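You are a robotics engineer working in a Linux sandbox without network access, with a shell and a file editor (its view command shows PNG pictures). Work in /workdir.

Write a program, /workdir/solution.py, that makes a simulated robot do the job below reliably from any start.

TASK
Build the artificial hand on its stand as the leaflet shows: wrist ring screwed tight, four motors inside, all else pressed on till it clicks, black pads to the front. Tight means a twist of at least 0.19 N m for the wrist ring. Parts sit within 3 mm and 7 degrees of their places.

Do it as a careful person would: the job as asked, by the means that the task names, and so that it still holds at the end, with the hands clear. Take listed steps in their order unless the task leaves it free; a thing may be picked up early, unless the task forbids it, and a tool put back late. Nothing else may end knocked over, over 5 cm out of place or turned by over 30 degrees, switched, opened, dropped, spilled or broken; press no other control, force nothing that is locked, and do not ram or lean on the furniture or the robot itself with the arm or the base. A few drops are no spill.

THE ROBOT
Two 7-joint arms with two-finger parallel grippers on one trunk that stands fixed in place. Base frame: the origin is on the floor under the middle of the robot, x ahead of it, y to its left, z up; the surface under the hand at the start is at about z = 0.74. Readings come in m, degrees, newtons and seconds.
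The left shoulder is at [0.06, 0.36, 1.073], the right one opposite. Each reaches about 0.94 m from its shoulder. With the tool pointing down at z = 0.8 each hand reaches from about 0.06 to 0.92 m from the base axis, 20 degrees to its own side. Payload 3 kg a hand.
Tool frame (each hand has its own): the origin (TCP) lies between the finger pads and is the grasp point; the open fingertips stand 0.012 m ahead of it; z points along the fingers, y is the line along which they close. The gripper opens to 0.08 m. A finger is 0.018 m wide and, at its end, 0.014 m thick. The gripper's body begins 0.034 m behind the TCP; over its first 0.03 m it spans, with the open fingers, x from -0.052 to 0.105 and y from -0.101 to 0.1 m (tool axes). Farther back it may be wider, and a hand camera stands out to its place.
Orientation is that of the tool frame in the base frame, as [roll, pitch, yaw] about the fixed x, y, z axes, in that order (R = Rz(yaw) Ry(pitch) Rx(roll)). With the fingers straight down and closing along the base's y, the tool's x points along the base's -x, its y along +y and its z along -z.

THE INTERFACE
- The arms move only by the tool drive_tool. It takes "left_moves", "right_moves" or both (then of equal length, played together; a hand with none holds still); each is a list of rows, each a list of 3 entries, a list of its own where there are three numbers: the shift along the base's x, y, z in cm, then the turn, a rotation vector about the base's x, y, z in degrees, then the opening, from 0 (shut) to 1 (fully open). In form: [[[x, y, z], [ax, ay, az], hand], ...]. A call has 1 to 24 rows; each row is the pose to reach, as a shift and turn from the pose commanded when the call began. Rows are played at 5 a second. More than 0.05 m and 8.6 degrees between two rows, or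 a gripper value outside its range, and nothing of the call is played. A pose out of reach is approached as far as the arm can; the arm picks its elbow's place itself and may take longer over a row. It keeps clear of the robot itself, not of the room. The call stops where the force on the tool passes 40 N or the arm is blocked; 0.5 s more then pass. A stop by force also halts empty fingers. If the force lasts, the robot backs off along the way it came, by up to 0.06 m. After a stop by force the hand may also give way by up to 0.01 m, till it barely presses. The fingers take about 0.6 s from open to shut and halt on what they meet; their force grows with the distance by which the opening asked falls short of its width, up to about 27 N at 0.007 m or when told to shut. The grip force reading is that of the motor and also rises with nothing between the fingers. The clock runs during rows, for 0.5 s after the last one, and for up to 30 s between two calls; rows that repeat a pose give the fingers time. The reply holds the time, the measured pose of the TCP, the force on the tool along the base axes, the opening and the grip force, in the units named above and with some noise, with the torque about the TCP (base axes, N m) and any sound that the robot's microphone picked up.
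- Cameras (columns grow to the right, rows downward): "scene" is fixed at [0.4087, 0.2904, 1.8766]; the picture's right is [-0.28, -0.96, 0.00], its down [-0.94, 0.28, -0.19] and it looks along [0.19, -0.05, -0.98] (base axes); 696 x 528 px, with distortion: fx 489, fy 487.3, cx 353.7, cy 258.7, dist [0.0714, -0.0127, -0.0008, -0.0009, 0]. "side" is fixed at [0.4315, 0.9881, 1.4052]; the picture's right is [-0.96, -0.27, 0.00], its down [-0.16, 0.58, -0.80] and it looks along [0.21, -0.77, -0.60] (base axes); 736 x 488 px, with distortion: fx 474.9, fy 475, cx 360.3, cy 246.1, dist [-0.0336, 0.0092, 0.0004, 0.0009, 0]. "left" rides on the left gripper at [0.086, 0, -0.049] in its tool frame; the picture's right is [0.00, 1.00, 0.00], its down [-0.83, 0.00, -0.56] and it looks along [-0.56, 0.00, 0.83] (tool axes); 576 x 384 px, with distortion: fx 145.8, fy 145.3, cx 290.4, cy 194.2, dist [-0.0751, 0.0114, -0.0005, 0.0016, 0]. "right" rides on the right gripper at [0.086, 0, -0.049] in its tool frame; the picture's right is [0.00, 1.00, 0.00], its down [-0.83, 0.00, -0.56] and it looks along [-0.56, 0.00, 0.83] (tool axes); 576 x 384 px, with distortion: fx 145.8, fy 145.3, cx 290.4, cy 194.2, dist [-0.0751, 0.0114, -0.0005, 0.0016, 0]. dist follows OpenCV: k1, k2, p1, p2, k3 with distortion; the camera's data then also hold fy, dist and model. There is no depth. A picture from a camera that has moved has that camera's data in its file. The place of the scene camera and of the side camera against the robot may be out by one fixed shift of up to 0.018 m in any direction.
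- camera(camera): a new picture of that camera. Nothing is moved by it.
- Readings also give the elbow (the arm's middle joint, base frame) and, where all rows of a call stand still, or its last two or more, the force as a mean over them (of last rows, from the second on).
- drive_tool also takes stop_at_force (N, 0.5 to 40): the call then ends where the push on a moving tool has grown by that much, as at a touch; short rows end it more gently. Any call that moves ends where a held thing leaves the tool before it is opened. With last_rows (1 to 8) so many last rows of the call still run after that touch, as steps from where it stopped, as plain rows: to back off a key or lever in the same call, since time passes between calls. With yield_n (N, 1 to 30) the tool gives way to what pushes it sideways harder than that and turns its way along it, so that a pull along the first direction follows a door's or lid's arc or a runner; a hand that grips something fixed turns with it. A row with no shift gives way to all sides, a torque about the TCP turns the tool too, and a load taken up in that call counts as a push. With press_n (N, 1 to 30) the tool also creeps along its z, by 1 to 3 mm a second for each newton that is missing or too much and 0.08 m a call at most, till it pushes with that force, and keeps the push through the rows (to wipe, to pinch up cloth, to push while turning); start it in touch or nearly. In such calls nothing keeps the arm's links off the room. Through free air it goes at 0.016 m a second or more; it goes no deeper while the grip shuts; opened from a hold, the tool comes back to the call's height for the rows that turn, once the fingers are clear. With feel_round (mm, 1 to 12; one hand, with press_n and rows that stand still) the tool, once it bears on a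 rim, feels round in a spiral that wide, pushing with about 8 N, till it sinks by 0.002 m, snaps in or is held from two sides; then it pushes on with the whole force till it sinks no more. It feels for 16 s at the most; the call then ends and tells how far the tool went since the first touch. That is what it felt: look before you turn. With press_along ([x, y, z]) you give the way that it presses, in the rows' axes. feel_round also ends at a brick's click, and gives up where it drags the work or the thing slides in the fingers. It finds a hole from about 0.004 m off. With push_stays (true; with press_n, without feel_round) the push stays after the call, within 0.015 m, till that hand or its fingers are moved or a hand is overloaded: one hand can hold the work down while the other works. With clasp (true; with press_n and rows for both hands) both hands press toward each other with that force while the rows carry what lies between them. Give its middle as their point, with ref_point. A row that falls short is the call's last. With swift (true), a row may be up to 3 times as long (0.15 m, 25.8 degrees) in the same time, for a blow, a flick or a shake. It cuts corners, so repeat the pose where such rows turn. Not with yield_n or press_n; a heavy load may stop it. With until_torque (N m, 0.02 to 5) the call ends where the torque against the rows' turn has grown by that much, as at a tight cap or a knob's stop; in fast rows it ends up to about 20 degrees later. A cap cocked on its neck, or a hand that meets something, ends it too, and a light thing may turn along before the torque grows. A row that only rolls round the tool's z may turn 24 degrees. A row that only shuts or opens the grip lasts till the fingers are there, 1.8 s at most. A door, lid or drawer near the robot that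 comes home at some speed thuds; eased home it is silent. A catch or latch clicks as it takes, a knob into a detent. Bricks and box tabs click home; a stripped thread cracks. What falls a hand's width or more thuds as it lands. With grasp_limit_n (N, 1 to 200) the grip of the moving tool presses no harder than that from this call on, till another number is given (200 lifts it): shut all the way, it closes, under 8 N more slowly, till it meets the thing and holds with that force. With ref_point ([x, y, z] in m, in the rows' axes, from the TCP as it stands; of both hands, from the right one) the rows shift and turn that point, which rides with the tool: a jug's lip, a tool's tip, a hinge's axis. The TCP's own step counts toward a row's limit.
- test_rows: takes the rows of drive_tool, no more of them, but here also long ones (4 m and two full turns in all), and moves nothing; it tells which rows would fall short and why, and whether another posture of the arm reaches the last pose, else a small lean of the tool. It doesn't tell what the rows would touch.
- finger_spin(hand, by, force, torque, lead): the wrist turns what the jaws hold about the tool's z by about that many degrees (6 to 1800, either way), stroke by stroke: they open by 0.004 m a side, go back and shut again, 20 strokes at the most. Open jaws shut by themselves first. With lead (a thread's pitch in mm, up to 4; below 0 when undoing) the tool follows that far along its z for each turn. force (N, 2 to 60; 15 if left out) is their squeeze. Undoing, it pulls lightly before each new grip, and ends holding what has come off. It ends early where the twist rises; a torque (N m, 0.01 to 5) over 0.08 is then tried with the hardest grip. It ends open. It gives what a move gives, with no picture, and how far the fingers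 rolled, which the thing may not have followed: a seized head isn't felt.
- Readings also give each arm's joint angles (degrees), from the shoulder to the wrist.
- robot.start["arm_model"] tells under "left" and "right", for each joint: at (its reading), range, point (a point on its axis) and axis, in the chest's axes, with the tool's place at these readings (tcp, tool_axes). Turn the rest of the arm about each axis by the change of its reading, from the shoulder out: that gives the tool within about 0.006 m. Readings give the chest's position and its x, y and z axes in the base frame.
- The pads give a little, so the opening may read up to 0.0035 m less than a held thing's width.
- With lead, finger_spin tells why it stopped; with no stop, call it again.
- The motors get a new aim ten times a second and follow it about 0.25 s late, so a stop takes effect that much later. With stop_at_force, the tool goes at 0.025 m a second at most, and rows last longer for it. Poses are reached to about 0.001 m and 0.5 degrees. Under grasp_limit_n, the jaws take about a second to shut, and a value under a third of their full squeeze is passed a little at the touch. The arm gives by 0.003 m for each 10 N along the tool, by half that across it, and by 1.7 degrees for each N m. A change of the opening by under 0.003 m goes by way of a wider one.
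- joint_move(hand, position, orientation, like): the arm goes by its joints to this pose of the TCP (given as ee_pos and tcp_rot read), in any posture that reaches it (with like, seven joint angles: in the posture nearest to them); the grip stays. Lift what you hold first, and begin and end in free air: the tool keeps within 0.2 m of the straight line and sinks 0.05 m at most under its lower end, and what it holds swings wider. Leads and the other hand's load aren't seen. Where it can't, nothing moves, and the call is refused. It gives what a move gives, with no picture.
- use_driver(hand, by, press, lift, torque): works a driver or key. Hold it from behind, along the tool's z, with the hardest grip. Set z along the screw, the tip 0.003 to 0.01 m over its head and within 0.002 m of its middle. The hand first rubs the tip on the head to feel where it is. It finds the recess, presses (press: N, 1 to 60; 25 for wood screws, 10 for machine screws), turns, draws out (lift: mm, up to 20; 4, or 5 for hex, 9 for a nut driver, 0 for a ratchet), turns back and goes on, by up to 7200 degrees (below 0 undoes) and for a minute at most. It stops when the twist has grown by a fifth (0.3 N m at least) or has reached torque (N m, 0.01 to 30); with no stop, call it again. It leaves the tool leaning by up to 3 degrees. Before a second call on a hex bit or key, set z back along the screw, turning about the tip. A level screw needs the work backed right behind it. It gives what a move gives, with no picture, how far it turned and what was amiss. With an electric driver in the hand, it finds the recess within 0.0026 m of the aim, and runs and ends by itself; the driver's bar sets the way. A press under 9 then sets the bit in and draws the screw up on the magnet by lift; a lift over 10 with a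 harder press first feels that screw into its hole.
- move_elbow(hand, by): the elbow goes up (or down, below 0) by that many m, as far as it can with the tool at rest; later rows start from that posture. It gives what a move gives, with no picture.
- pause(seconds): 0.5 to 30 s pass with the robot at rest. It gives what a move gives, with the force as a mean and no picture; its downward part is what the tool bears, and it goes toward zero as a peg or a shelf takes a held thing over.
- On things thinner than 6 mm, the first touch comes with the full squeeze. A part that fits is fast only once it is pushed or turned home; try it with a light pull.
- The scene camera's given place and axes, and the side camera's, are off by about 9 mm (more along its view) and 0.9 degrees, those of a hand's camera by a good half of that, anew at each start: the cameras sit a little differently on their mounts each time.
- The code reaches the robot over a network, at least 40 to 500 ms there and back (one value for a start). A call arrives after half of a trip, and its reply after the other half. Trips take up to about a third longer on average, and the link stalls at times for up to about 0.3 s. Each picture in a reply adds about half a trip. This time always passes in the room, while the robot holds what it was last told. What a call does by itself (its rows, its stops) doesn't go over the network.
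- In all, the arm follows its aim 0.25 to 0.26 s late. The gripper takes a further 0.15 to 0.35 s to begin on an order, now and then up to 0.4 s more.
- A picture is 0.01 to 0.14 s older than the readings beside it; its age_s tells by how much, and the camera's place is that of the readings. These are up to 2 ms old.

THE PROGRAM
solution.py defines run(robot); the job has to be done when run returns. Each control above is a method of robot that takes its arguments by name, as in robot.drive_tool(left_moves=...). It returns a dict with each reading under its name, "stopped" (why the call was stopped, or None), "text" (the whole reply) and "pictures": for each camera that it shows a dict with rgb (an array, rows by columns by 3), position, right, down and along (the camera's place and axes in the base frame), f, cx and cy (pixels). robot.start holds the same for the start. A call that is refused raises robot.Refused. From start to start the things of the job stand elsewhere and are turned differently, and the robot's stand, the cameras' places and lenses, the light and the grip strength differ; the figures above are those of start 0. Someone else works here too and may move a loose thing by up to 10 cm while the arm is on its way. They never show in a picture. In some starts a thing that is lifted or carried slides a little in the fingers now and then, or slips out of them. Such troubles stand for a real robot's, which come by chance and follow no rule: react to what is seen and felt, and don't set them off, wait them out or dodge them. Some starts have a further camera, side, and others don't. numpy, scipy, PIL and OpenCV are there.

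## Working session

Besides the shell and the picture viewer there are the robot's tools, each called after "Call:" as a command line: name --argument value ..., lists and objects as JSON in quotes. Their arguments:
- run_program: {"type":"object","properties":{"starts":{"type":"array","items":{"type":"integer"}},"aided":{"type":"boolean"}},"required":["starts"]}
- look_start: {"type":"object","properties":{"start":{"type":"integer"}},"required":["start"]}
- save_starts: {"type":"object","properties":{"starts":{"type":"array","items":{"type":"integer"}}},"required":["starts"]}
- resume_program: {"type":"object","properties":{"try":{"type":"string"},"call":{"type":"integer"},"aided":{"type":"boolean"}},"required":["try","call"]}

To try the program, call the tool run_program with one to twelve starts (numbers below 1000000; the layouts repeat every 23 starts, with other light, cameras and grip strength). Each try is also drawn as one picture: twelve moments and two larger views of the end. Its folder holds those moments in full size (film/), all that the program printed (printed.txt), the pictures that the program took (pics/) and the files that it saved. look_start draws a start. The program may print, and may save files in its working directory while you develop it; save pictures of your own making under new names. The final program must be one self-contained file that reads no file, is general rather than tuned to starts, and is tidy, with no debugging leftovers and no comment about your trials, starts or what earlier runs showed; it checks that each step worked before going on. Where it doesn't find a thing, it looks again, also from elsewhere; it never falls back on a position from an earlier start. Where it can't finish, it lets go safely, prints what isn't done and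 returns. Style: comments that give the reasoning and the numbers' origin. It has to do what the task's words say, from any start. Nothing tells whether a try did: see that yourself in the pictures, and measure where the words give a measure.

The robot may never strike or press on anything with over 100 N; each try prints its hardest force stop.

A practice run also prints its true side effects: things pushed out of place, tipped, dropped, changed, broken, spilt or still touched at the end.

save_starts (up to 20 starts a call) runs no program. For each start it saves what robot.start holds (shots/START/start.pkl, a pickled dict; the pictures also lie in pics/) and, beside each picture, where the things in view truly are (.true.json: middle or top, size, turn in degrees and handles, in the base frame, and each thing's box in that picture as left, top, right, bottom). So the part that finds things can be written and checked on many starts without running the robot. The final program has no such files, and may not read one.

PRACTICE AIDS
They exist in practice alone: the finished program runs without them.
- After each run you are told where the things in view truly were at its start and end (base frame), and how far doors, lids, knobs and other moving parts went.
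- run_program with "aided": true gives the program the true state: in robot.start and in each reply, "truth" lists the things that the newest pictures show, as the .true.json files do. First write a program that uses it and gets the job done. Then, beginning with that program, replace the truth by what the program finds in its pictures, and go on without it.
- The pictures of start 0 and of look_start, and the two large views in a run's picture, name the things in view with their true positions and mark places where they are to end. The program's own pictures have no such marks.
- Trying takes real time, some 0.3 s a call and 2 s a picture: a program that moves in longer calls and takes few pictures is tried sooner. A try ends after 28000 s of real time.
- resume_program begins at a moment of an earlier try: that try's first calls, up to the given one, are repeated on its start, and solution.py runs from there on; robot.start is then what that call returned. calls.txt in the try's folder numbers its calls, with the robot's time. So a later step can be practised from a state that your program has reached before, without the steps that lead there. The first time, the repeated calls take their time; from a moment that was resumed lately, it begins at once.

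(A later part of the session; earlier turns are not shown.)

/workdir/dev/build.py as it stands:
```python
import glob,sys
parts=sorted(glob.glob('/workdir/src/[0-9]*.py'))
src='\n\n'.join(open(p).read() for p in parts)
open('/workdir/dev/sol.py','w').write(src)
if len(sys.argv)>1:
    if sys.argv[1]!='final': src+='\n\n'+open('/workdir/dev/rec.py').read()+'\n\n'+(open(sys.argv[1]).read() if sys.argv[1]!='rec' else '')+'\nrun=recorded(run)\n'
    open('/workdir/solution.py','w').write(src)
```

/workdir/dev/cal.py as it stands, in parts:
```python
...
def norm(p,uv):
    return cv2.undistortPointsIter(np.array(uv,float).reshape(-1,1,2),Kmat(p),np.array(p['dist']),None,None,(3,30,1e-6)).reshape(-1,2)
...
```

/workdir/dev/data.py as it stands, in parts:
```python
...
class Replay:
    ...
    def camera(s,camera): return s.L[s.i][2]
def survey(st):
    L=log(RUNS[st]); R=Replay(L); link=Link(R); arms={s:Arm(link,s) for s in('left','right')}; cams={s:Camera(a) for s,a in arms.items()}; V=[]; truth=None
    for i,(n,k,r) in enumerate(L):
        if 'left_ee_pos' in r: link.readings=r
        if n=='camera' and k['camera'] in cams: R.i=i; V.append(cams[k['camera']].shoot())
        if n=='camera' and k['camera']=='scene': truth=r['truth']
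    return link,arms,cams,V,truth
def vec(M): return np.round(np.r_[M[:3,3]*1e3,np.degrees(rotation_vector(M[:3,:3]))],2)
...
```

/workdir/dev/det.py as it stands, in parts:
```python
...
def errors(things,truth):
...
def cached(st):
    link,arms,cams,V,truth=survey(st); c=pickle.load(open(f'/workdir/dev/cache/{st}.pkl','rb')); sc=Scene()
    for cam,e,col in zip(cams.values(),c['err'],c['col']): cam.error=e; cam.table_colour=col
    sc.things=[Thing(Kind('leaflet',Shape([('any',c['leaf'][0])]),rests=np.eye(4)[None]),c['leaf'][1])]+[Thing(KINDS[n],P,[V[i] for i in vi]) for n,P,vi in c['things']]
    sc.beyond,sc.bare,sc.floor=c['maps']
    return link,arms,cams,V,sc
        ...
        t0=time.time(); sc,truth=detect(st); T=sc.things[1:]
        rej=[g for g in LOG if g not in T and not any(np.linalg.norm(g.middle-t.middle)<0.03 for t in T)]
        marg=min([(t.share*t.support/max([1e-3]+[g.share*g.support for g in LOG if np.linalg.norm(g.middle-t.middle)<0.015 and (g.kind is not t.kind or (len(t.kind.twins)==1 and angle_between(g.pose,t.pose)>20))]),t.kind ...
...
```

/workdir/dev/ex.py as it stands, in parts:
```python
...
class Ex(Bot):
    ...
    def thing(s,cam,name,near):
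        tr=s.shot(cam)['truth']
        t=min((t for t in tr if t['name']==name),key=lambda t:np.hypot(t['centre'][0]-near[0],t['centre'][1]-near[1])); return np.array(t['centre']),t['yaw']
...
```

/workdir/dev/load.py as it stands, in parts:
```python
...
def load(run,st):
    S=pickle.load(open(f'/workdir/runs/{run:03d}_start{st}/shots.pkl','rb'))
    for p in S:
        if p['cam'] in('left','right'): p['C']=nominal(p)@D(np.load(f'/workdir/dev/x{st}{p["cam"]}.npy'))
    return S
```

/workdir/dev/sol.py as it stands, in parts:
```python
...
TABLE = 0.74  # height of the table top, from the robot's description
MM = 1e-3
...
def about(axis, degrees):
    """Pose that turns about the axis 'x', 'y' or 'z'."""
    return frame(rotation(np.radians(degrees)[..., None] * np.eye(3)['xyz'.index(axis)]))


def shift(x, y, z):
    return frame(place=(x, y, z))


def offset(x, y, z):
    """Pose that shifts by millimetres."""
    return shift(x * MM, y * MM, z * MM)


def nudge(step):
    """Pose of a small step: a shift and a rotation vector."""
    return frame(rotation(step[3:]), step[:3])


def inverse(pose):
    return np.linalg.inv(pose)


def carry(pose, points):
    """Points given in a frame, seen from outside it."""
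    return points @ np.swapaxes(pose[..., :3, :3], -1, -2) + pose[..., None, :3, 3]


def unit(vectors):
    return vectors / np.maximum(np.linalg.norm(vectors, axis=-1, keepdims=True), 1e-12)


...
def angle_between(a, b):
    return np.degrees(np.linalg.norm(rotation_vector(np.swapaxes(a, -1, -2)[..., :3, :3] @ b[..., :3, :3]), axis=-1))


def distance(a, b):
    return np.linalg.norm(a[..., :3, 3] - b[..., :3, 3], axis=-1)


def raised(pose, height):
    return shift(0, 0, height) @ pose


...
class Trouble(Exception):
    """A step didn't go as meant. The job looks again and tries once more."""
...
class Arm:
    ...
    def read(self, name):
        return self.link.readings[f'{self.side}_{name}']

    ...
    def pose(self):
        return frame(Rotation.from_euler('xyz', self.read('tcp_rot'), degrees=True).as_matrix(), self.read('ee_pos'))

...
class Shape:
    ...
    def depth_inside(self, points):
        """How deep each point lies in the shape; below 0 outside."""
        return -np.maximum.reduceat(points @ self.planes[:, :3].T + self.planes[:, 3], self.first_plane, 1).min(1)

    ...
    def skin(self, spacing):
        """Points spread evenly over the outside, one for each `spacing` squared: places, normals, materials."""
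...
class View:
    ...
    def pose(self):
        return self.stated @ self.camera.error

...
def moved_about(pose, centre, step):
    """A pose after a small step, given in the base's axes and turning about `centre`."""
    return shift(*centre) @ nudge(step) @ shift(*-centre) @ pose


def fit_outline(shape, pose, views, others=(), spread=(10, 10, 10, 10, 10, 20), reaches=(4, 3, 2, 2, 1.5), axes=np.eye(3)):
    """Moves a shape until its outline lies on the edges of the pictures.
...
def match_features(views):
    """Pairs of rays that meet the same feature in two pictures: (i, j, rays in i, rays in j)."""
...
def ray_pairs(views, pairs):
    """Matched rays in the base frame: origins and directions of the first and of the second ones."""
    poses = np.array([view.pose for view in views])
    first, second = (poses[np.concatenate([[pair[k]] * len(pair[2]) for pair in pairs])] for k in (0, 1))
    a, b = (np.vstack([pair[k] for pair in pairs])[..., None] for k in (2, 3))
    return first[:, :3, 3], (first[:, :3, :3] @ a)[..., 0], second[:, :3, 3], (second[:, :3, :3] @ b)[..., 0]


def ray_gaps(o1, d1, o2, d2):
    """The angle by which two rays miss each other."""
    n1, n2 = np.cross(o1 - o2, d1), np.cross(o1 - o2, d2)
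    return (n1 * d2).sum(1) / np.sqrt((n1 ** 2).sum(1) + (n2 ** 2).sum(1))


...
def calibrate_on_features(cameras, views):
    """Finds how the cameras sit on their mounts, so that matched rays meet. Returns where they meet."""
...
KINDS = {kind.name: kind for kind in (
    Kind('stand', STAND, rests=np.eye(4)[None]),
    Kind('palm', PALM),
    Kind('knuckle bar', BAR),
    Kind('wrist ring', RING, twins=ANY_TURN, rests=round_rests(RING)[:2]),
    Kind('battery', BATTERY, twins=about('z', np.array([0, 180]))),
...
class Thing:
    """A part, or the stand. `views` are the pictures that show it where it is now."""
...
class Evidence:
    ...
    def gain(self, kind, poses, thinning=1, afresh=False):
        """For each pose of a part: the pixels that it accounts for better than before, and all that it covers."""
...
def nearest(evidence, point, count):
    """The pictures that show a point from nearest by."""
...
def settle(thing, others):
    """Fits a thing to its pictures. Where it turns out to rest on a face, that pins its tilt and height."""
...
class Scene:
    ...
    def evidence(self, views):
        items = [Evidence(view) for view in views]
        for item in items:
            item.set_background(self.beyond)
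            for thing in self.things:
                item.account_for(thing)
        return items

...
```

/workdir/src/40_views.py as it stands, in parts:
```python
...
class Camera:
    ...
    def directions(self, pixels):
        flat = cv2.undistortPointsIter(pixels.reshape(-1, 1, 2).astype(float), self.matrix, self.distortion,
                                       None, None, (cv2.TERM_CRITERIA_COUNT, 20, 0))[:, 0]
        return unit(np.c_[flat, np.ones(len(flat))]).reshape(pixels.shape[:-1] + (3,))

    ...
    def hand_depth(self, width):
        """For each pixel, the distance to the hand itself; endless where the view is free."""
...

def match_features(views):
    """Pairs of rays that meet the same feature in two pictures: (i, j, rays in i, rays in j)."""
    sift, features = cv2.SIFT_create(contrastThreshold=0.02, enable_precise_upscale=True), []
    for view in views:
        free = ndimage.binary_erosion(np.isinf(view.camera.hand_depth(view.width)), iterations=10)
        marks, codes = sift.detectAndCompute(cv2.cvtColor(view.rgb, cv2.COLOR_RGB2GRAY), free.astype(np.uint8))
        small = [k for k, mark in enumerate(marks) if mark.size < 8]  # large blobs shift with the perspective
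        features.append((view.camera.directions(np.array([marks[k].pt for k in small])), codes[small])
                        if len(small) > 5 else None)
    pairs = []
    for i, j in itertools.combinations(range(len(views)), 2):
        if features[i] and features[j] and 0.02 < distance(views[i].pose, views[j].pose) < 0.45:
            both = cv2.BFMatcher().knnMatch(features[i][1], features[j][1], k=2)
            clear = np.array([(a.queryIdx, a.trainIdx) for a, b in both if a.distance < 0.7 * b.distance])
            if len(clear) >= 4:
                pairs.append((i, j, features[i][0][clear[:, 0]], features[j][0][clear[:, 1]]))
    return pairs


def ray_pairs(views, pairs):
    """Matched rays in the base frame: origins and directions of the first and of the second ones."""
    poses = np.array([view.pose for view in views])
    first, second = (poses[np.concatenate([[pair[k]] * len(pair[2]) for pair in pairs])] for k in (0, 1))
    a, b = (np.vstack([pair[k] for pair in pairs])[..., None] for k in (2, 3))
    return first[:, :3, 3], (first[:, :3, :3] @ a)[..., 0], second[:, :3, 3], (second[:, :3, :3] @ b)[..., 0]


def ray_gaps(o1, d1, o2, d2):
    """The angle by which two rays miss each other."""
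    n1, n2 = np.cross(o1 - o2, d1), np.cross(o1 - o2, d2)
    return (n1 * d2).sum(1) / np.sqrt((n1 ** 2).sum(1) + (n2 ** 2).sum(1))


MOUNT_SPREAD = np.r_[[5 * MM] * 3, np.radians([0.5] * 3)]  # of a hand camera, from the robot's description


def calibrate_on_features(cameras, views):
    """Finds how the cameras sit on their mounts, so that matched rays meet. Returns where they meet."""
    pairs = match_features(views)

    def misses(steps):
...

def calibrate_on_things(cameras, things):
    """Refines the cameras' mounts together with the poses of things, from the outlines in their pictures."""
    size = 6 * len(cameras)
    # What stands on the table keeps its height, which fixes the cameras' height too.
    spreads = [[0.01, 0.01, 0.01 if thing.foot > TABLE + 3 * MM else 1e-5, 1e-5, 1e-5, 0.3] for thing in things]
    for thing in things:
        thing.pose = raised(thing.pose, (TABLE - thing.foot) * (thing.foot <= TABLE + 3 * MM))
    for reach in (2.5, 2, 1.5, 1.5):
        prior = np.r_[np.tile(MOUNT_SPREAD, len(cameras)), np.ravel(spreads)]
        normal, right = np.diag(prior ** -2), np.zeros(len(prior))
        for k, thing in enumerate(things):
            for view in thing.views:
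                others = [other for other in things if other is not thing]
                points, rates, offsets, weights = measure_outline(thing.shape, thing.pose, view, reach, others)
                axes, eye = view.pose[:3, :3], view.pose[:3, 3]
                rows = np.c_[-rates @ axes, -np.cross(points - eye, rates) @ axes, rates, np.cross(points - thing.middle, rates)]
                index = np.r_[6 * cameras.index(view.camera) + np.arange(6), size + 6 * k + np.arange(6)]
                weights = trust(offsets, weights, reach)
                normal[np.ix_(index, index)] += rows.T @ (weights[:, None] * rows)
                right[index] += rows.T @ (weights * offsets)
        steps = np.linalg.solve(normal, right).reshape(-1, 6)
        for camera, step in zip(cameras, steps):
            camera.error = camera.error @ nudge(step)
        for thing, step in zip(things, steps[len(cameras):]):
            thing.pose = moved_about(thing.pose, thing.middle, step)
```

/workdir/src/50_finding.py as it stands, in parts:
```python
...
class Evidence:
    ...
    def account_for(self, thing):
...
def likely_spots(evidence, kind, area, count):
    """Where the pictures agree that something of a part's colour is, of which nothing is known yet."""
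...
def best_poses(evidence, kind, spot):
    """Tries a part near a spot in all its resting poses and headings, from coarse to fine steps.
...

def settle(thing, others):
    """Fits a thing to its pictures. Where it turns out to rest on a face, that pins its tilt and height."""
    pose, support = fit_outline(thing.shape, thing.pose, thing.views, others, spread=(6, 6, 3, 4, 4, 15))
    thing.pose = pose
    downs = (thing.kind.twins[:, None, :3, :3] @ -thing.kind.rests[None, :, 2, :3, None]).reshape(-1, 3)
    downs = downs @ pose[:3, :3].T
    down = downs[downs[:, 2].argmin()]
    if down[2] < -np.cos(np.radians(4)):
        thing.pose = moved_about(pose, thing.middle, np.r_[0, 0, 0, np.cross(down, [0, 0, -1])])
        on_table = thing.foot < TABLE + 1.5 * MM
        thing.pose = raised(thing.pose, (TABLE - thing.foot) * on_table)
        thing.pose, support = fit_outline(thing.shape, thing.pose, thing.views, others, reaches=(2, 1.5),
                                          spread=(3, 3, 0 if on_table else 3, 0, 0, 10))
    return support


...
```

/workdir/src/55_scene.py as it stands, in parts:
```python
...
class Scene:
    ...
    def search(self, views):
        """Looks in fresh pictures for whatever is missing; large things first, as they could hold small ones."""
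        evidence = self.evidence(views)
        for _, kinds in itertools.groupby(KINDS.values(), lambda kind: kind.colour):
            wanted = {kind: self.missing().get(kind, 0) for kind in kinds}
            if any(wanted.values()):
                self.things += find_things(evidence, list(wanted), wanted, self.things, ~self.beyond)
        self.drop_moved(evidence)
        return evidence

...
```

View /workdir/v/a.png

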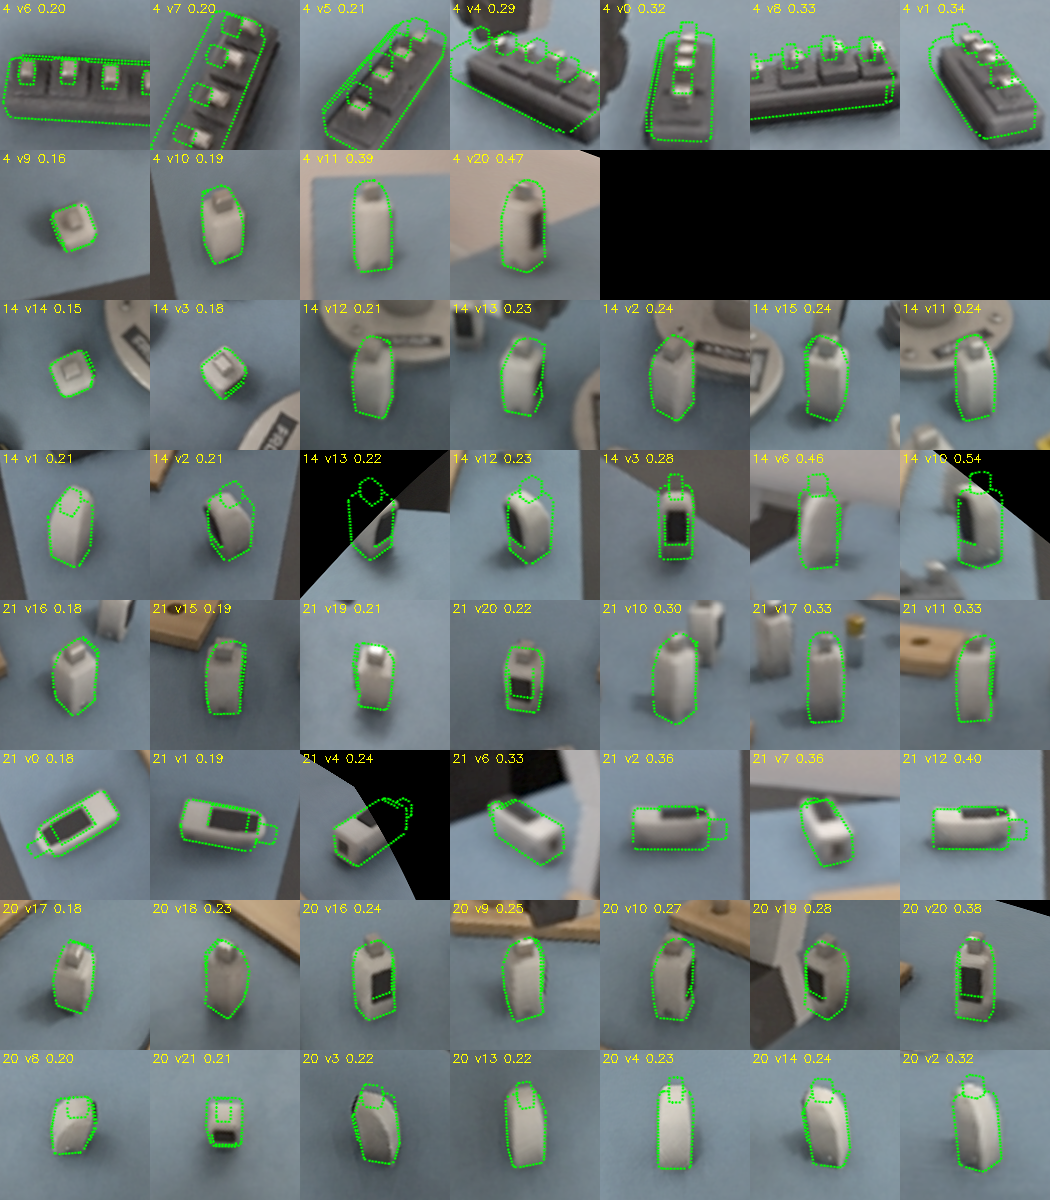

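```bash
cd /workdir/dev; cat > t.py <<'E'
from det import *
import sol
def hyp(sc,V,E,c,kinds):
    near=nearest(E,np.array(c),7); out=[]
    for kn,yaw0 in kinds:
      k=KINDS[kn]
      for d in (0,90,180,270):
        P=shift(c[0],c[1],TABLE+(0.011 if c[2]>0.77 else 0))@about('z',yaw0+d)@k.rests[0]
        g=Thing(k,P,[e.view for e in near]); sup=settle(g,[t for t in sc.things if np.linalg.norm(t.middle-c)>0.015])
        G=np.array([e.gain(k,g.pose[None])[:,0] for e in near]).sum(0)
        out.append(f'{kn[-4:]}{d}: g{G[0]:.0f} sh{G[0]/(G[1]+20):.2f} su{sup:.2f} tilt{np.degrees(np.arccos(g.pose[2,2].clip(-1,1))):.0f}')
    print('  '+' | '.join(out))
for st,c,yaw,n in [(4,(0.544,0.582,0.765),None,'link'),(14,(0.673,0.131,0.765),71,'link'),(14,(0.542,-0.044,0.762),134,'tip'),(21,(0.767,0.384,0.765),25,'link'),(20,(0.706,0.576,0.765),10,'link'),(20,(0.802,0.016,0.762),129,'tip'),(20,(0.771,0.13,0.774),115,'tip'),(10,(0.725,0.11,0.777),None,'link'),(5,(0.55,0.409,0.765),None,'link'),(19,(0.839,0.668,0.765),None,'link')]:
    link,arms,cams,V,sc=cached(st); truth=survey(st)[4]
    yaw=min(truth,key=lambda t:np.linalg.norm(np.array(t['centre'])-c))['yaw']
    sc.things=[t for t in sc.things if np.linalg.norm(t.middle-c)>0.015]
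    E=sc.evidence(V); print(st,n); hyp(sc,V,E,c,[('finger link',yaw),('fingertip',yaw)])
E
python t.py; python det.py 4 | cut -c1-110 | head -70
```

```text
4 link
  link0: g397 sh0.47 su0.69 tilt0 | link90: g382 sh0.47 su0.58 tilt0 | link180: g354 sh0.42 su0.61 tilt0 | link270: g298 sh0.34 su0.57 tilt0 | rtip0: g385 sh0.47 su0.52 tilt8 | rtip90: g364 sh0.42 su0.41 tilt0 | rtip180: g272 sh0.36 su0.36 tilt0 | rtip270: g231 sh0.29 su0.46 tilt5
14 link
  link0: g679 sh0.36 su0.71 tilt0 | link90: g595 sh0.31 su0.65 tilt0 | link180: g521 sh0.27 su0.64 tilt0 | link270: g531 sh0.27 su0.62 tilt0 | rtip0: g695 sh0.36 su0.60 tilt7 | rtip90: g553 sh0.30 su0.56 tilt8 | rtip180: g388 sh0.22 su0.52 tilt7 | rtip270: g454 sh0.25 su0.43 tilt0
14 tip
  link0: g320 sh0.24 su0.44 tilt4 | link90: g100 sh0.08 su0.45 tilt6 | link180: g103 sh0.08 su0.42 tilt6 | link270: g156 sh0.12 su0.40 tilt5 | rtip0: g383 sh0.32 su0.73 tilt0 | rtip90: g-32 sh-0.03 su0.33 tilt7 | rtip180: g-7 sh-0.01 su0.23 tilt0 | rtip270: g123 sh0.10 su0.50 tilt10
21 link
  link0: g691 sh0.39 su0.75 tilt0 | link90: g555 sh0.32 su0.66 tilt0 | link180: g552 sh0.31 su0.67 tilt0 | link270: g443 sh0.25 su0.63 tilt0 | rtip0: g586 sh0.35 su0.54 tilt6 | rtip90: g491 sh0.29 su0.57 tilt7 | rtip180: g433 sh0.26 su0.58 tilt7 | rtip270: g337 sh0.21 su0.54 tilt6
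20 link
  link0: g766 sh0.45 su0.76 tilt0 | link90: g606 sh0.35 su0.68 tilt0 | link180: g591 sh0.35 su0.71 tilt0 | link270: g528 sh0.31 su0.65 tilt0 | rtip0: g638 sh0.40 su0.63 tilt8 | rtip90: g502 sh0.31 su0.59 tilt7 | rtip180: g466 sh0.29 su0.61 tilt6 | rtip270: g391 sh0.25 su0.56 tilt7
20 tip
  link0: g654 sh0.36 su0.52 tilt6 | link90: g497 sh0.27 su0.47 tilt6 | link180: g446 sh0.24 su0.48 tilt5 | link270: g592 sh0.33 su0.52 tilt6 | rtip0: g723 sh0.41 su0.77 tilt0 | rtip90: g508 sh0.29 su0.63 tilt11 | rtip180: g277 sh0.17 su0.38 tilt0 | rtip270: g601 sh0.34 su0.57 tilt13
20 tip
  link0: g-6 sh-0.00 su0.50 tilt4 | link90: g-58 sh-0.04 su0.46 tilt0 | link180: g-259 sh-0.15 su0.42 tilt0 | link270: g-196 sh-0.11 su0.52 tilt5 | rtip0: g15 sh0.01 su0.71 tilt0 | rtip90: g-35 sh-0.02 su0.55 tilt9 | rtip180: g-314 sh-0.21 su0.44 tilt6 | rtip270: g-216 sh-0.13 su0.54 tilt10
10 link
  link0: g137 sh0.07 su0.67 tilt0 | link90: g34 sh0.02 su0.61 tilt0 | link180: g-45 sh-0.02 su0.63 tilt0 | link270: g-164 sh-0.08 su0.58 tilt0 | rtip0: g77 sh0.04 su0.51 tilt5 | rtip90: g-23 sh-0.01 su0.49 tilt7 | rtip180: g-157 sh-0.09 su0.46 tilt6 | rtip270: g-189 sh-0.11 su0.44 tilt6
5 link
  link0: g414 sh0.44 su0.69 tilt0 | link90: g353 sh0.38 su0.58 tilt0 | link180: g393 sh0.42 su0.60 tilt0 | link270: g318 sh0.34 su0.56 tilt0 | rtip0: g378 sh0.43 su0.54 tilt5 | rtip90: g304 sh0.35 su0.43 tilt7 | rtip180: g355 sh0.40 su0.54 tilt8 | rtip270: g248 sh0.30 su0.51 tilt4
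19 link
  link0: g393 sh0.39 su0.71 tilt0 | link90: g367 sh0.36 su0.67 tilt0 | link180: g320 sh0.30 su0.68 tilt0 | link270: g280 sh0.27 su0.65 tilt0 | rtip0: g373 sh0.38 su0.61 tilt8 | rtip90: g340 sh0.34 su0.61 tilt8 | rtip180: g194 sh0.21 su0.53 tilt5 | rtip270: g218 sh0.23 su0.57 tilt6
4 30 s weakest fingertip 0.15 0.36 best false motor 0.45 0.29 margin 1.02 fingertip check -0.18 leaf 0.424 ['k
  stand [0.761 0.112 0.777] gain 10641 share 0.50 sup 0.33 worst 0.41 tilt 0
  stand [0.761 0.112 0.787] gain 9668 share 0.44 sup 0.24 worst 0.33 tilt 0
* stand [0.761 0.111 0.777] gain 11524 share 0.50 sup 0.34 worst 0.40 tilt 0
  stand [0.76  0.112 0.787] gain 10431 share 0.43 sup 0.27 worst 0.33 tilt 0
* palm [0.811 0.157 0.777] gain 4511 share 0.31 sup 0.49 worst 0.23 tilt 0
* knuckle bar [ 0.794 -0.302  0.758] gain 1723 share 0.27 sup 0.37 worst 0.05 tilt 0
  knuckle bar [0.819 0.162 0.758] gain 230 share 0.21 sup 0.29 worst 0.00 tilt 0
  knuckle bar [0.818 0.165 0.758] gain 196 share 0.17 sup 0.20 worst -0.09 tilt 0
* wrist ring [0.573 0.211 0.75 ] gain 1163 share 0.44 sup 0.52 worst 0.02 tilt 0
  wrist ring [0.574 0.211 0.75 ] gain 1153 share 0.44 sup 0.51 worst 0.02 tilt 0
  wrist ring [0.574 0.211 0.75 ] gain 1162 share 0.44 sup 0.50 worst -0.04 tilt 0
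  battery [ 0.719 -0.188  0.763] gain 128 share 0.05 sup 0.38 worst -0.35 tilt 0
  battery [0.811 0.151 0.763] gain 35 share 0.20 sup 0.20 worst -0.16 tilt 180
  thumb link [0.606 0.064 0.762] gain 135 share 0.06 sup 0.23 worst -0.22 tilt 0
* thumb tip [0.607 0.066 0.759] gain 426 share 0.24 sup 0.53 worst -0.06 tilt 6
  thumb link [0.737 0.006 0.761] gain 230 share 0.11 sup 0.36 worst -0.13 tilt 4
  thumb tip [0.74  0.005 0.758] gain 229 share 0.12 sup 0.33 worst -0.12 tilt 0
  thumb tip [0.738 0.007 0.75 ] gain 227 share 0.11 sup 0.29 worst -0.10 tilt 84
  thumb link [0.737 0.006 0.761] gain 230 share 0.11 sup 0.36 worst -0.13 tilt 4
  motor [0.739 0.021 0.746] gain 220 share 0.45 sup 0.29 worst 0.14 tilt 90
* motor [0.756 0.27  0.759] gain 137 share 0.27 sup 0.49 worst -0.01 tilt 0
* motor [0.759 0.316 0.757] gain 137 share 0.28 sup 0.49 worst -0.12 tilt 0
* motor [0.762 0.362 0.759] gain 122 share 0.24 sup 0.51 worst -0.16 tilt 0
* motor [0.764 0.408 0.757] gain 65 share 0.14 sup 0.62 worst -0.11 tilt 0
  motor [0.619 0.063 0.758] gain 74 share 0.67 sup 0.17 worst 0.06 tilt 90
  motor [0.614 0.066 0.746] gain 51 share 0.34 sup 0.22 worst 0.01 tilt 90
* finger link [0.775 0.477 0.749] gain 848 share 0.46 sup 0.66 worst 0.26 tilt 90
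  finger link [0.776 0.476 0.75 ] gain 737 share 0.41 sup 0.48 worst 0.15 tilt 90
  fingertip [0.773 0.476 0.749] gain 741 share 0.44 sup 0.63 worst 0.25 tilt 90
  fingertip [0.773 0.473 0.748] gain 736 share 0.43 sup 0.54 worst 0.21 tilt 77
* finger link [0.847 0.426 0.765] gain 580 share 0.40 sup 0.62 worst 0.25 tilt 0
  fingertip [0.847 0.426 0.763] gain 578 share 0.40 sup 0.58 worst 0.23 tilt 7
  finger link [0.659 0.254 0.763] gain 574 share 0.30 sup 0.40 worst 0.02 tilt 6
* fingertip [0.659 0.254 0.762] gain 645 share 0.34 sup 0.58 worst 0.04 tilt 0
  finger link [0.543 0.583 0.765] gain 407 share 0.50 sup 0.55 worst 0.22 tilt 0
* fingertip [0.543 0.583 0.765] gain 378 share 0.45 sup 0.61 worst 0.23 tilt 6
* finger link [0.623 0.616 0.765] gain 527 share 0.44 sup 0.59 worst 0.36 tilt 0
  fingertip [0.624 0.617 0.762] gain 436 share 0.38 sup 0.43 worst 0.21 tilt 5
  finger link [0.657 0.066 0.766] gain 295 share 0.15 sup 0.36 worst -0.16 tilt 6
* fingertip [0.657 0.065 0.762] gain 426 share 0.23 sup 0.51 worst -0.16 tilt 0
  finger link [ 0.797 -0.062  0.765] gain 61 share 0.03 sup 0.29 worst -0.10 tilt 0
* fingertip [ 0.794 -0.062  0.762] gain 254 share 0.15 sup 0.36 worst -0.05 tilt 0
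  fingertip [ 0.725 -0.129  0.762] gain 49 share 0.03 sup 0.31 worst -0.23 tilt 0
  finger link [0.803 0.146 0.75 ] gain 70 share 0.11 sup 0.16 worst -0.02 tilt 90
  finger link [0.805 0.145 0.76 ] gain 66 share 0.12 sup 0.13 worst -0.01 tilt 90
  fingertip [0.803 0.143 0.75 ] gain 86 share 0.15 sup 0.16 worst 0.00 tilt 96
  finger link [0.802 0.165 0.765] gain 16 share 0.06 sup 0.10 worst -0.07 tilt 0
  fingertip [0.8   0.166 0.759] gain 42 share 0.15 sup 0.22 worst -0.03 tilt 90
  finger link [0.803 0.146 0.75 ] gain 70 share 0.11 sup 0.16 worst -0.02 tilt 90
  finger link [0.805 0.145 0.76 ] gain 66 share 0.12 sup 0.13 worst -0.01 tilt 90
  finger link [0.802 0.165 0.765] gain 16 share 0.06 sup 0.10 worst -0.07 tilt 0
```

```bash
cd /workdir/dev; cat > t.py <<'E'
from det import *
for st in map(int,sys.argv[1:]):
    link,arms,cams,V,truth=survey(st); C=list(cams.values()); pairs=match_features(V); calibrate_on_features(C,V)
    o=np.abs(146*ray_gaps(*ray_pairs(V,pairs)))<0.6; side=np.concatenate([[V[p[0]].camera.arm.side[0]+V[p[1]].camera.arm.side[0]]*len(p[2]) for p in pairs])
    c=pickle.load(open(f'cache/{st}.pkl','rb'))
    print(st,{s:(int((o&(side==s)).sum()),int((side==s).sum())) for s in('ll','rl','rr')},'L',vec(inverse(C[0].error)@c['err'][0]),'R',vec(inverse(C[1].error)@c['err'][1]),vec(C[1].error) if st==4 else '')
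E
export OMP_NUM_THREADS=1; python t.py 0 1 2 3 4 5 6 7 8 9 10 11 >/tmp/a.txt & python t.py 12 13 14 15 16 17 18 19 20 21 22 > /tmp/b.txt; wait; cat /tmp/a.txt /tmp/b.txt | sed 's/  */ /g'
```

```text
0 {'ll': (436, 1210), 'rl': (315, 681), 'rr': (194, 353)} L [ 0.06 0.56 -0.91 0.03 -0.02 0.03] R [-0.49 0.2 -0.77 -0. 0.08 -0.04] 
1 {'ll': (236, 702), 'rl': (102, 362), 'rr': (50, 212)} L [ 0.01 1.06 -1.76 0.05 -0.02 -0.09] R [-0.43 1.07 -2.34 0.04 0.06 -0.03] 
2 {'ll': (188, 500), 'rl': (116, 394), 'rr': (89, 258)} L [ 0.01 1.86 -1.94 0.15 -0.02 -0.02] R [-0.37 -2.13 -1.63 -0.36 -0.01 0.15] 
3 {'ll': (301, 777), 'rl': (302, 684), 'rr': (239, 546)} L [-0.41 0.96 -0.86 0.11 0.06 -0.07] R [-0.13 0.1 -1.1 -0.01 0.03 -0.03] 
4 {'ll': (301, 767), 'rl': (81, 559), 'rr': (45, 411)} L [ 0.01 0.58 -1.47 0.06 0.01 -0. ] R [-0.3 0.76 0.48 0.11 0.15 -0.21] [-8.55 -6.98 0.46 -0.36 0.67 -0.18]
5 {'ll': (314, 632), 'rl': (126, 451), 'rr': (46, 322)} L [ 0.68 0.06 -0.31 0.02 -0.07 0.02] R [ 0.85 0.47 -1.16 0.14 -0.16 0.08] 
6 {'ll': (186, 741), 'rl': (219, 641), 'rr': (126, 371)} L [-0.03 0.17 -1.34 0.05 -0.02 -0.11] R [ 0.09 0.65 -1.17 0. 0.02 -0.18] 
7 {'ll': (279, 820), 'rl': (171, 437), 'rr': (79, 293)} L [-0.25 0.06 -0.29 -0. 0.03 0. ] R [ 0.15 -0.55 -0.55 -0.24 -0.04 -0.03] 
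8 {'ll': (411, 1137), 'rl': (381, 823), 'rr': (208, 531)} L [ 0.26 0.16 -0.41 0.03 -0.03 -0.01] R [ 0.11 -0.25 -0.1 -0.05 0.01 0.02] 
9 {'ll': (388, 905), 'rl': (261, 612), 'rr': (146, 351)} L [ 0.09 0.27 -0.59 0. -0.01 -0.05] R [ 0.21 0.3 -0.42 0.03 0.08 -0.01] 
10 {'ll': (312, 914), 'rl': (102, 267), 'rr': (65, 254)} L [ 0.28 1.03 -1.56 0.09 -0.1 0.05] R [-1.12 1.17 -0.96 0.17 0.04 0.01] 
11 {'ll': (292, 904), 'rl': (276, 711), 'rr': (170, 402)} L [ 0.14 0.65 -1.28 0.03 -0.05 0.04] R [ 0.05 0.17 -1.38 -0.15 -0. -0.04] 
12 {'ll': (294, 865), 'rl': (229, 671), 'rr': (209, 448)} L [ 0.08 0.63 -1.59 -0.03 0.02 -0.01] R [ 0.4 0.59 -2.34 -0.13 -0.08 -0.09] 
13 {'ll': (315, 812), 'rl': (263, 780), 'rr': (272, 589)} L [ 0.15 -0.16 -0.43 -0. -0.04 0.03] R [-0.86 -0.08 -0.09 -0.01 0.15 -0.11] 
14 {'ll': (350, 896), 'rl': (193, 631), 'rr': (101, 529)} L [ 0.15 0.06 -0.68 0.05 -0.02 0.02] R [-0.04 -0.17 -0.03 0.04 0.03 0. ] 
15 {'ll': (223, 841), 'rl': (263, 710), 'rr': (257, 532)} L [ 0.19 0.68 -1.5 -0.01 -0.06 0.01] R [-0.89 0.06 -1.58 -0.1 0.1 -0.05] 
16 {'ll': (415, 1177), 'rl': (449, 1170), 'rr': (298, 611)} L [-0.03 0.95 -0.99 0.07 -0.03 0.03] R [-1.09 0.15 -1.31 -0.11 0.15 -0.18] 
17 {'ll': (365, 865), 'rl': (149, 455), 'rr': (43, 374)} L [-0.1 0.75 -2. 0.03 0.05 0.01] R [-0.12 0.94 -1.69 0.07 0.03 0.03] 
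18 {'ll': (322, 985), 'rl': (147, 581), 'rr': (158, 435)} L [-0.45 1.01 -2.04 0.09 0.04 -0.06] R [-0.13 0.32 -1.94 -0.26 0.05 -0.05] 
19 {'ll': (405, 1111), 'rl': (262, 661), 'rr': (146, 436)} L [-0.18 0.94 -1.64 0.03 0.02 0.06] R [-0.26 0.31 -1.98 -0.13 0.09 -0.06] 
20 {'ll': (346, 1014), 'rl': (196, 436), 'rr': (90, 246)} L [-0.42 0.25 -2.86 -0.31 0.09 0.02] R [-0.59 -0.33 -2.29 -0.41 0.1 0.14] 
21 {'ll': (422, 1179), 'rl': (247, 484), 'rr': (152, 283)} L [-0.36 0.56 -1.62 -0.05 0.06 0.02] R [-0.96 1.03 -2.24 0.03 0.15 -0.16] 
22 {'ll': (314, 898), 'rl': (218, 541), 'rr': (178, 420)} L [-0.07 0.56 -1.57 -0.06 0.01 -0. ] R [ 0.42 0.09 -1.3 -0.08 -0.07 0.08] 
```

```bash
cd /workdir; python - <<'E'
p='src/40_views.py'; s=open(p).read()
a=s.index('def match_features'); b=s.index('def calibrate_on_things')
new='''def match_features(views):
    """Rays that meet the same feature in two pictures: the numbers of both views, and both rays in their cameras."""
    sift, features = cv2.SIFT_create(contrastThreshold=0.02, enable_precise_upscale=True), {}
    for k, view in enumerate(views):
        free = ndimage.binary_erosion(np.isinf(view.camera.hand_depth(view.width)), iterations=10)
        marks, codes = sift.detectAndCompute(cv2.cvtColor(view.rgb, cv2.COLOR_RGB2GRAY), free.astype(np.uint8))
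        small = [n for n, mark in enumerate(marks) if mark.size < 8]  # large blobs shift with the perspective
        if len(small) > 5:
            features[k] = view.camera.directions(np.array([marks[n].pt for n in small])), codes[small]
    numbers, rays = [], []
    for i, j in itertools.combinations(features, 2):
        if 0.02 < distance(views[i].pose, views[j].pose) < 0.45:
            for best, second in cv2.BFMatcher().knnMatch(features[i][1], features[j][1], k=2):
                if best.distance < 0.7 * second.distance:
                    numbers.append((i, j))
                    rays.append((features[i][0][best.queryIdx], features[j][0][best.trainIdx]))
    if len(numbers) < 100:
        raise Trouble('the pictures have too little in common to calibrate the cameras')
    return np.array(numbers), np.array(rays)


def meet_rays(views, numbers, rays):
    """For pairs of rays: by how many pixels they miss each other, where they come closest, and if that is well defined."""
    poses = np.array([view.pose for view in views])[numbers]
    (o1, o2), (d1, d2) = poses[..., :3, 3].swapaxes(0, 1), (poses[..., :3, :3] @ rays[..., None])[..., 0].swapaxes(0, 1)
    n1, n2, across = np.cross(o2 - o1, d1), np.cross(o2 - o1, d2), np.cross(d1, d2)
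    gaps = views[0].camera.matrix[0, 0] * (n1 * d2).sum(1) / np.sqrt((n1 ** 2).sum(1) + (n2 ** 2).sum(1))
    sine = np.maximum(np.linalg.norm(across, axis=1), 1e-6)
    spans = np.array([(n2 * across).sum(1), (n1 * across).sum(1)]) / sine ** 2
    return gaps, o1 + spans[0, :, None] * d1, (sine > 0.1) & (spans.min(0) > 0.06)


MOUNT_SPREAD = np.r_[[5 * MM] * 3, np.radians([0.5] * 3)]  # of a hand camera, from the robot's description


def calibrate_on_features(cameras, views):
    """Finds how the cameras sit on their mounts, so that matched rays meet. Returns where they meet."""
    numbers, rays = match_features(views)
    gaps, _, defined = meet_rays(views, numbers, rays)
    likely = defined & (np.abs(gaps) < 12)  # a mount three spreads off shifts a near feature that far
    numbers, rays = numbers[likely], rays[likely]

    def misses(steps):
        for camera, step in zip(cameras, steps.reshape(-1, 6)):
            camera.error = nudge(step * MOUNT_SPREAD)
        return np.r_[meet_rays(views, numbers, rays)[0], 0.1 * steps]

    def descend(steps):
        for tolerance in (1.5, 0.6, 0.25):  # pixels
            result = least_squares(misses, steps, loss='cauchy', f_scale=tolerance, max_nfev=15)
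            steps = result.x
        return result

    # Half of the matches are wrong, so the search can get stuck: it starts from several guesses.
    guesses = np.random.default_rng(0).normal(size=(3, 6 * len(cameras)))
    misses(min(map(descend, np.r_[0 * guesses[:1], guesses, -guesses]), key=lambda result: result.cost).x)
    for camera in cameras:
        camera.hand_depths.clear()
    gaps, points, _ = meet_rays(views, numbers, rays)
    return points[np.abs(gaps) < 0.6]


'''
s=s[:a]+new+s[b:]; open(p,'w').write(s)
E
python dev/build.py; cd dev; cat > t.py <<'E'
from det import *
for st in map(int,sys.argv[1:]):
    link,arms,cams,V,truth=survey(st); C=list(cams.values()); t0=time.time(); P=calibrate_on_features(C,V)
    c=pickle.load(open(f'cache/{st}.pkl','rb'))
    print(st,len(P),'%.1fs'%(time.time()-t0),'L',vec(inverse(C[0].error)@c['err'][0]),'R',vec(inverse(C[1].error)@c['err'][1]),vec(C[1].error) if st==4 else '')
E
export OMP_NUM_THREADS=1; python t.py 0 1 2 4 5 7 >/tmp/a.txt & python t.py 10 14 17 18 20 > /tmp/b.txt; wait; cat /tmp/a.txt /tmp/b.txt | sed 's/  */ /g'
```

```text
0 893 3.4s L [ 0. 0.48 -0.91 0.02 -0.01 0.02] R [-0.46 0.36 -0.73 0.02 0.08 -0.04] 
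1 362 2.5s L [-0.27 1. -1.6 0.05 0.03 -0.09] R [-0.61 0.45 -2.1 -0.03 0.08 -0.01] 
2 383 2.6s L [-0.33 0.89 -1.57 0.02 0.05 -0.01] R [ 0.23 1.43 -1.63 0.16 -0.03 -0.06] 
4 455 2.6s L [-0.1 0.74 -1.41 0.08 0.02 -0.03] R [-11.32 -6.03 -1.04 -0.69 1.1 -0.5 ] [ 2.47 -0.18 2.08 0.44 -0.28 0.1 ]
5 443 2.5s L [ 0.73 0.63 -0.76 0.08 -0.1 0.03] R [ 0.74 -0.95 -0.85 -0.16 -0.12 0.11] 
7 461 2.4s L [-0.24 0.18 -0.3 0.02 0.03 0. ] R [ 0.19 -0.75 -0.49 -0.26 -0.05 -0.01] 
10 448 4.0s L [ 0.23 1.11 -1.65 0.1 -0.1 0.06] R [-1.28 0.97 -0.72 0.12 0.07 -0. ] 
14 585 2.8s L [ 0. 0.04 -0.6 0.06 0.01 0.02] R [-0.18 -0.15 0.2 0.06 0.06 0. ] 
17 465 2.9s L [-0.09 0.63 -1.83 0.02 0.05 -0.01] R [-0.32 0.75 -1.4 0.08 0.07 0.06] 
18 579 2.9s L [-0.5 1. -2.03 0.08 0.05 -0.07] R [-0.12 0.11 -1.8 -0.28 0.05 -0.02] 
20 585 2.6s L [-0.49 0.3 -2.98 -0.3 0.1 0.01] R [-0.74 -0.04 -2.39 -0.4 0.12 0.09] 
```

```bash
cd /workdir; python - <<'E'
p='src/50_finding.py'; s=open(p).read()
a=s.index('def settle('); 
new='''def lay_flat(kind, pose):
    """The pose tipped onto the nearest face on which the part can rest, and by how many degrees."""
    downs = (kind.twins[:, None, :3, :3] @ -kind.rests[None, :, 2, :3, None]).reshape(-1, 3) @ pose[:3, :3].T
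    down = downs[downs[:, 2].argmin()]
    angle = np.arccos(min(-down[2], 1))
    middle = carry(pose, kind.shape.middle[None])[0]
    return moved_about(pose, middle, np.r_[0, 0, 0, angle * unit(np.cross(down, [0, 0, -1]))]), np.degrees(angle)


def settle(thing, others):
    """Fits a thing to its pictures. Where it turns out to rest on a face, that pins its tilt and height.

    Returns the share of its outline that the pictures bear out, less a fifth if it seems to lean.
    """
    thing.pose, support = fit_outline(thing.shape, thing.pose, thing.views, others, spread=(6, 6, 3, 4, 4, 15))
    flat, lean = lay_flat(thing.kind, thing.pose)
    if lean > 4:
        return 0.8 * support
    thing.pose = flat
    on_table = thing.foot < TABLE + 1.5 * MM
    thing.pose = raised(thing.pose, (TABLE - thing.foot) * on_table)
    thing.pose, support = fit_outline(thing.shape, thing.pose, thing.views, others, reaches=(2, 1.5),
                                      spread=(3, 3, 0 if on_table else 3, 0, 0, 10))
    return support


class Guess(Thing):
    """A thing as some pictures suggest it."""

    def __init__(self, kind, pose, evidence, others):
        super().__init__(kind, pose, [item.view for item in evidence])
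        self.evidence, self.challenged = evidence, False
        self.support = settle(self, others)

    def merit(self):
        """Joins what speaks for it: the edges along its outline, and the pixels that it accounts for.

        Real parts come to 0.2 and more. A white part on the steel plate has only its edges.
        """
        gain, area = np.array([item.gain(self.kind, self.pose[None])[:, 0] for item in self.evidence]).T
        if self.support < 0.27 or (gain / (area + 40)).min() < -0.3:
            return 0
        return self.support * (gain.sum() / (area.sum() + 20) + 0.3)

    def rivals(self, kinds, others):
        """What it could be mistaken for: a part of the same size, turned by quarters or end for end."""
        for kind, flip, turn in itertools.product(kinds, (0, 180), range(0, 360, 90)):
            same = kind is self.kind and flip == turn == 0
            if not same and len(kind.twins) == 1 and abs(kind.shape.radius / self.shape.radius - 1) < 0.3:
                pose = self.pose @ shift(*self.shape.middle) @ about('x', flip) @ about('z', turn) @ shift(*-kind.shape.middle)
                pose, lean = lay_flat(kind, pose)
                if lean < 20:
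                    yield Guess(kind, raised(pose, self.foot - Thing(kind, pose).foot), self.evidence, others)


def find_things(evidence, wanted, known, area):
    """Finds up to `wanted[kind]` more things of each of some kinds that have the same colour.

    Each spot is tried as every kind. The best guess is taken once it has stood up to its rivals,
    and then hides what lies behind it from the other guesses.
    """
    found, kinds = [], list(wanted)

    def lacking(kind):
        return wanted[kind] - sum(thing.kind is kind for thing in found)

    for turn in range(3):
        spots = list(likely_spots(evidence, kinds[0], area, sum(map(lacking, kinds)) + 3))
        if turn == 2:  # on the stand's plate, colour may tell too little
            plate = about('z', np.arange(0, 360, 30)) @ offset(40, 0, 0)
            spots = [spot for thing in known if thing.kind.name == 'stand' for spot in (thing.pose @ plate)[:, :3, 3]]
        guesses = []
        for spot in spots:
            near = nearest(evidence, spot + [0, 0, 0.025], 7)
            guesses += [Guess(kind, pose, near, known + found) for kind in filter(lacking, kinds) if near
                        for pose in best_poses(near, kind, spot)]
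        LOG.extend(guesses)
        while True:
            guesses = [guess for guess in guesses if lacking(guess.kind) and guess.merit() > 0.12
                       and not any(overlap(guess, thing) for thing in known + found)]
            if not guesses:
                break
            best = max(guesses, key=Guess.merit)
            if not best.challenged:
                rivals = list(best.rivals(kinds, known + found))
                LOG.extend(rivals)
                for guess in rivals + [best]:
                    guess.challenged = True
                guesses += rivals
                continue
            guesses.remove(best)
            best.m = best.merit(); best.second = max([0] + [g.merit() for g in guesses if overlap(g, best) and (g.kind is not best.kind or angle_between(g.pose, best.pose @ best.kind.twins).min() > 20)])
            if best.merit() > 0.19:
                found.append(best)
                for item in evidence:
                    item.account_for(best)
            else: best.rejected = True
        if not any(map(lacking, kinds)):
            break
    return found


LOG = []


def overlap(a, b):
    points = carry(inverse(b.pose) @ a.pose, np.vstack([a.kind.skin[0], a.shape.middle]))
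    return (b.shape.depth_inside(points) > 3 * MM).any()
'''
open(p,'w').write(s[:a]+new)
p='src/55_scene.py'; s=open(p).read()
s=s.replace("find_things(evidence, list(wanted), wanted, self.things, ~self.beyond)","find_things(evidence, wanted, self.things, ~self.beyond)")
open(p,'w').write(s)
p='dev/det.py'; s=open(p).read()
a=s.index("        rej=[g for")
s=s[:a]+'''        w=min(T,key=lambda t:t.m); q=min(T,key=lambda t:t.m/(t.second+1e-9)); rej=[g for g in LOG if getattr(g,'rejected',0)]
        print(st,round(time.time()-t0),'s weak',w.kind.name,'%.2f'%w.m,'rej',[(g.kind.name,round(float(g.m),2)) for g in rej[:3]],'margin %.2f %s'%(q.m/(q.second+1e-9),q.kind.name),'chk %.2f'%min(t.check for t in sc.loose),errors(T,truth),flush=True)
        if len(sys.argv)==2:
            for g in LOG: print('*' if g in T else ' ',g.kind.name,g.middle.round(3),'m %.2f sup %.2f tilt %.0f'%(getattr(g,'m',g.merit()),g.support,np.degrees(np.arccos(np.clip(g.pose[2,2],-1,1)))))
'''
open(p,'w').write(s)
E
python dev/build.py; cd dev; python - <<'E'
from data import *
for k in KINDS.values(): print(k.name,[(tuple((-r[2,:3]).round(2).tolist())) for r in k.rests], round(k.shape.radius*1e3))
E
grep -n "def fit_shape" -A32 geo.py
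```

```text
stand [(-0.0, -0.0, -1.0)] 70
palm [(-0.0, -0.0, -1.0), (-0.0, -1.0, -0.0), (-0.0, 0.84, -0.54), (-0.0, 1.0, -0.0), (-0.0, 0.65, 0.76), (-0.0, -0.0, 1.0), (0.49, 0.87, 0.0), (-0.68, 0.73, -0.0), (-0.88, -0.0, -0.48), (-1.0, -0.0, -0.02), (0.85, -0.0, 0.53)] 69
knuckle bar [(-0.0, -0.0, -1.0), (-0.0, -0.85, 0.53), (-0.0, 0.9, 0.43), (-0.0, 1.0, -0.0), (-0.0, -1.0, -0.0), (-0.14, -0.0, 0.99)] 49
wrist ring [(-0.0, -0.0, -1.0), (-0.0, -1.0, -0.0)] 24
battery [(-0.0, -0.0, -1.0), (-0.0, 1.0, -0.0), (-0.0, -1.0, -0.0), (1.0, -0.0, -0.0), (-1.0, -0.0, -0.0), (-0.0, -0.0, 1.0)] 28
thumb link [(-0.0, -0.0, -1.0), (-0.88, -0.0, 0.47), (-0.0, 1.0, -0.0), (0.94, -0.0, -0.34), (-0.0, -1.0, -0.0)] 27
thumb tip [(-0.0, -0.0, -1.0), (1.0, -0.0, -0.0), (-1.0, -0.0, -0.0), (-0.0, -1.0, -0.1), (-0.0, 0.99, 0.13), (-0.0, -0.0, 1.0)] 23
motor [(-0.0, -0.0, -1.0), (-0.0, -1.0, -0.0), (-0.0, -0.0, 1.0)] 18
finger link [(-0.0, -0.0, -1.0), (1.0, -0.0, -0.0), (-1.0, -0.0, -0.0), (-0.0, 1.0, -0.0), (-0.0, -1.0, -0.0), (-0.0, -0.0, 1.0)] 27
fingertip [(-0.0, -0.0, -1.0), (-1.0, -0.0, 0.01), (1.0, -0.0, 0.01), (-0.0, -0.99, -0.14), (-0.0, 0.99, 0.11)] 26
88:def fit_shape(build,par,groups,fixed=(),Ls=(6,4,4,3,3,2,2,1.5,1.5,1.5),sig=1.5,quiet=False):
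89-    "groups: [pose, pictures, free dofs]"
90-    names=[k for k in par if k not in fixed]; par=dict(par); par0=dict(par)
91-    for it,L in enumerate(Ls):
92-        sh=Shape(build(**par)); dV=[]
93-        for k in names: dV.append((np.vstack([v for _,v in build(**{**par,k:par[k]+0.01})])*1e-3-sh.V)/0.01)
94-        n=len(names)+6*len(groups); H=np.zeros((n,n)); g=np.zeros(n); res=[]
95-        for gi,(P,pics,dof) in enumerate(groups):
96-            for p in pics:
97-                ob=observe(sh,P,p,L)
98-                if ob is None: continue
99-                J=np.zeros((len(ob['X']),n)); f=lambda Q,X:((proj(p,p['C'],app(Q,X))-ob['uv'])*ob['n']).sum(1)
100-                a,b=sh.E[ob['e']].T; t=ob['t'][:,None]
101-                for j,d in enumerate(dV): J[:,j]=f(P,ob['X']+0.01*((1-t)*d[a]+t*d[b]))/0.01
102-                for j in dof:
103-                    x=np.zeros(6); x[j]=1e-5 if j<3 else 1e-2*np.pi/180; J[:,len(names)+6*gi+j]=f(P@D(x),ob['X'])/1e-2
104-                w=ob['w']/(1+(ob['off']/(L/3))**2); H+=J.T@(w[:,None]*J); g+=J.T@(w*ob['off']); res.append(ob['off'][ob['w']>0.3])
105-        for j,k in enumerate(names):
106-            ww=(1/sig**2)*(1 if it>1 else 100); H[j,j]+=ww; g[j]+=ww*(par0[k]-par[k])
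107-        x=np.linalg.solve(H+1e-3*np.eye(n),g)
108-        for j,k in enumerate(names): par[k]+=x[j]
109-        for gi,G in enumerate(groups): G[0]=G[0]@D(x[len(names)+6*gi:][:6]*([1e-3]*3+[np.pi/180]*3))
110-    if not quiet:
111-        sd=np.sqrt(np.diag(np.linalg.inv(H+1e-3*np.eye(n))))
112-        print('med',np.median(np.abs(np.concatenate(res))).round(3),', '.join(f'{k}={par[k]:.1f}'+('?' if sd[j]>0.7 else '') for j,k in enumerate(names)))
113-        for P,_,_ in groups: print('   ',np.round(P[:3,3]*1e3,1),np.round(Rot.from_matrix(P[:3,:3]).as_euler('xyz',degrees=True),1))
114-    return par
115-def calib_on(items,x0=np.zeros(6),Ls=(3,3,2,2,1.5,1.5,1.5)):
116-    "items: [shape, pose, pictures, dofs]"
117-    x=np.array(x0,float); sc=np.array([1e-3]*3+[np.pi/180]*3)
118-    for L in Ls:
119-        n=6+6*len(items); H=np.zeros((n,n)); g=np.zeros(n); res=[]
120-        for gi,(sh,P,pics,dof) in enumerate(items):
```

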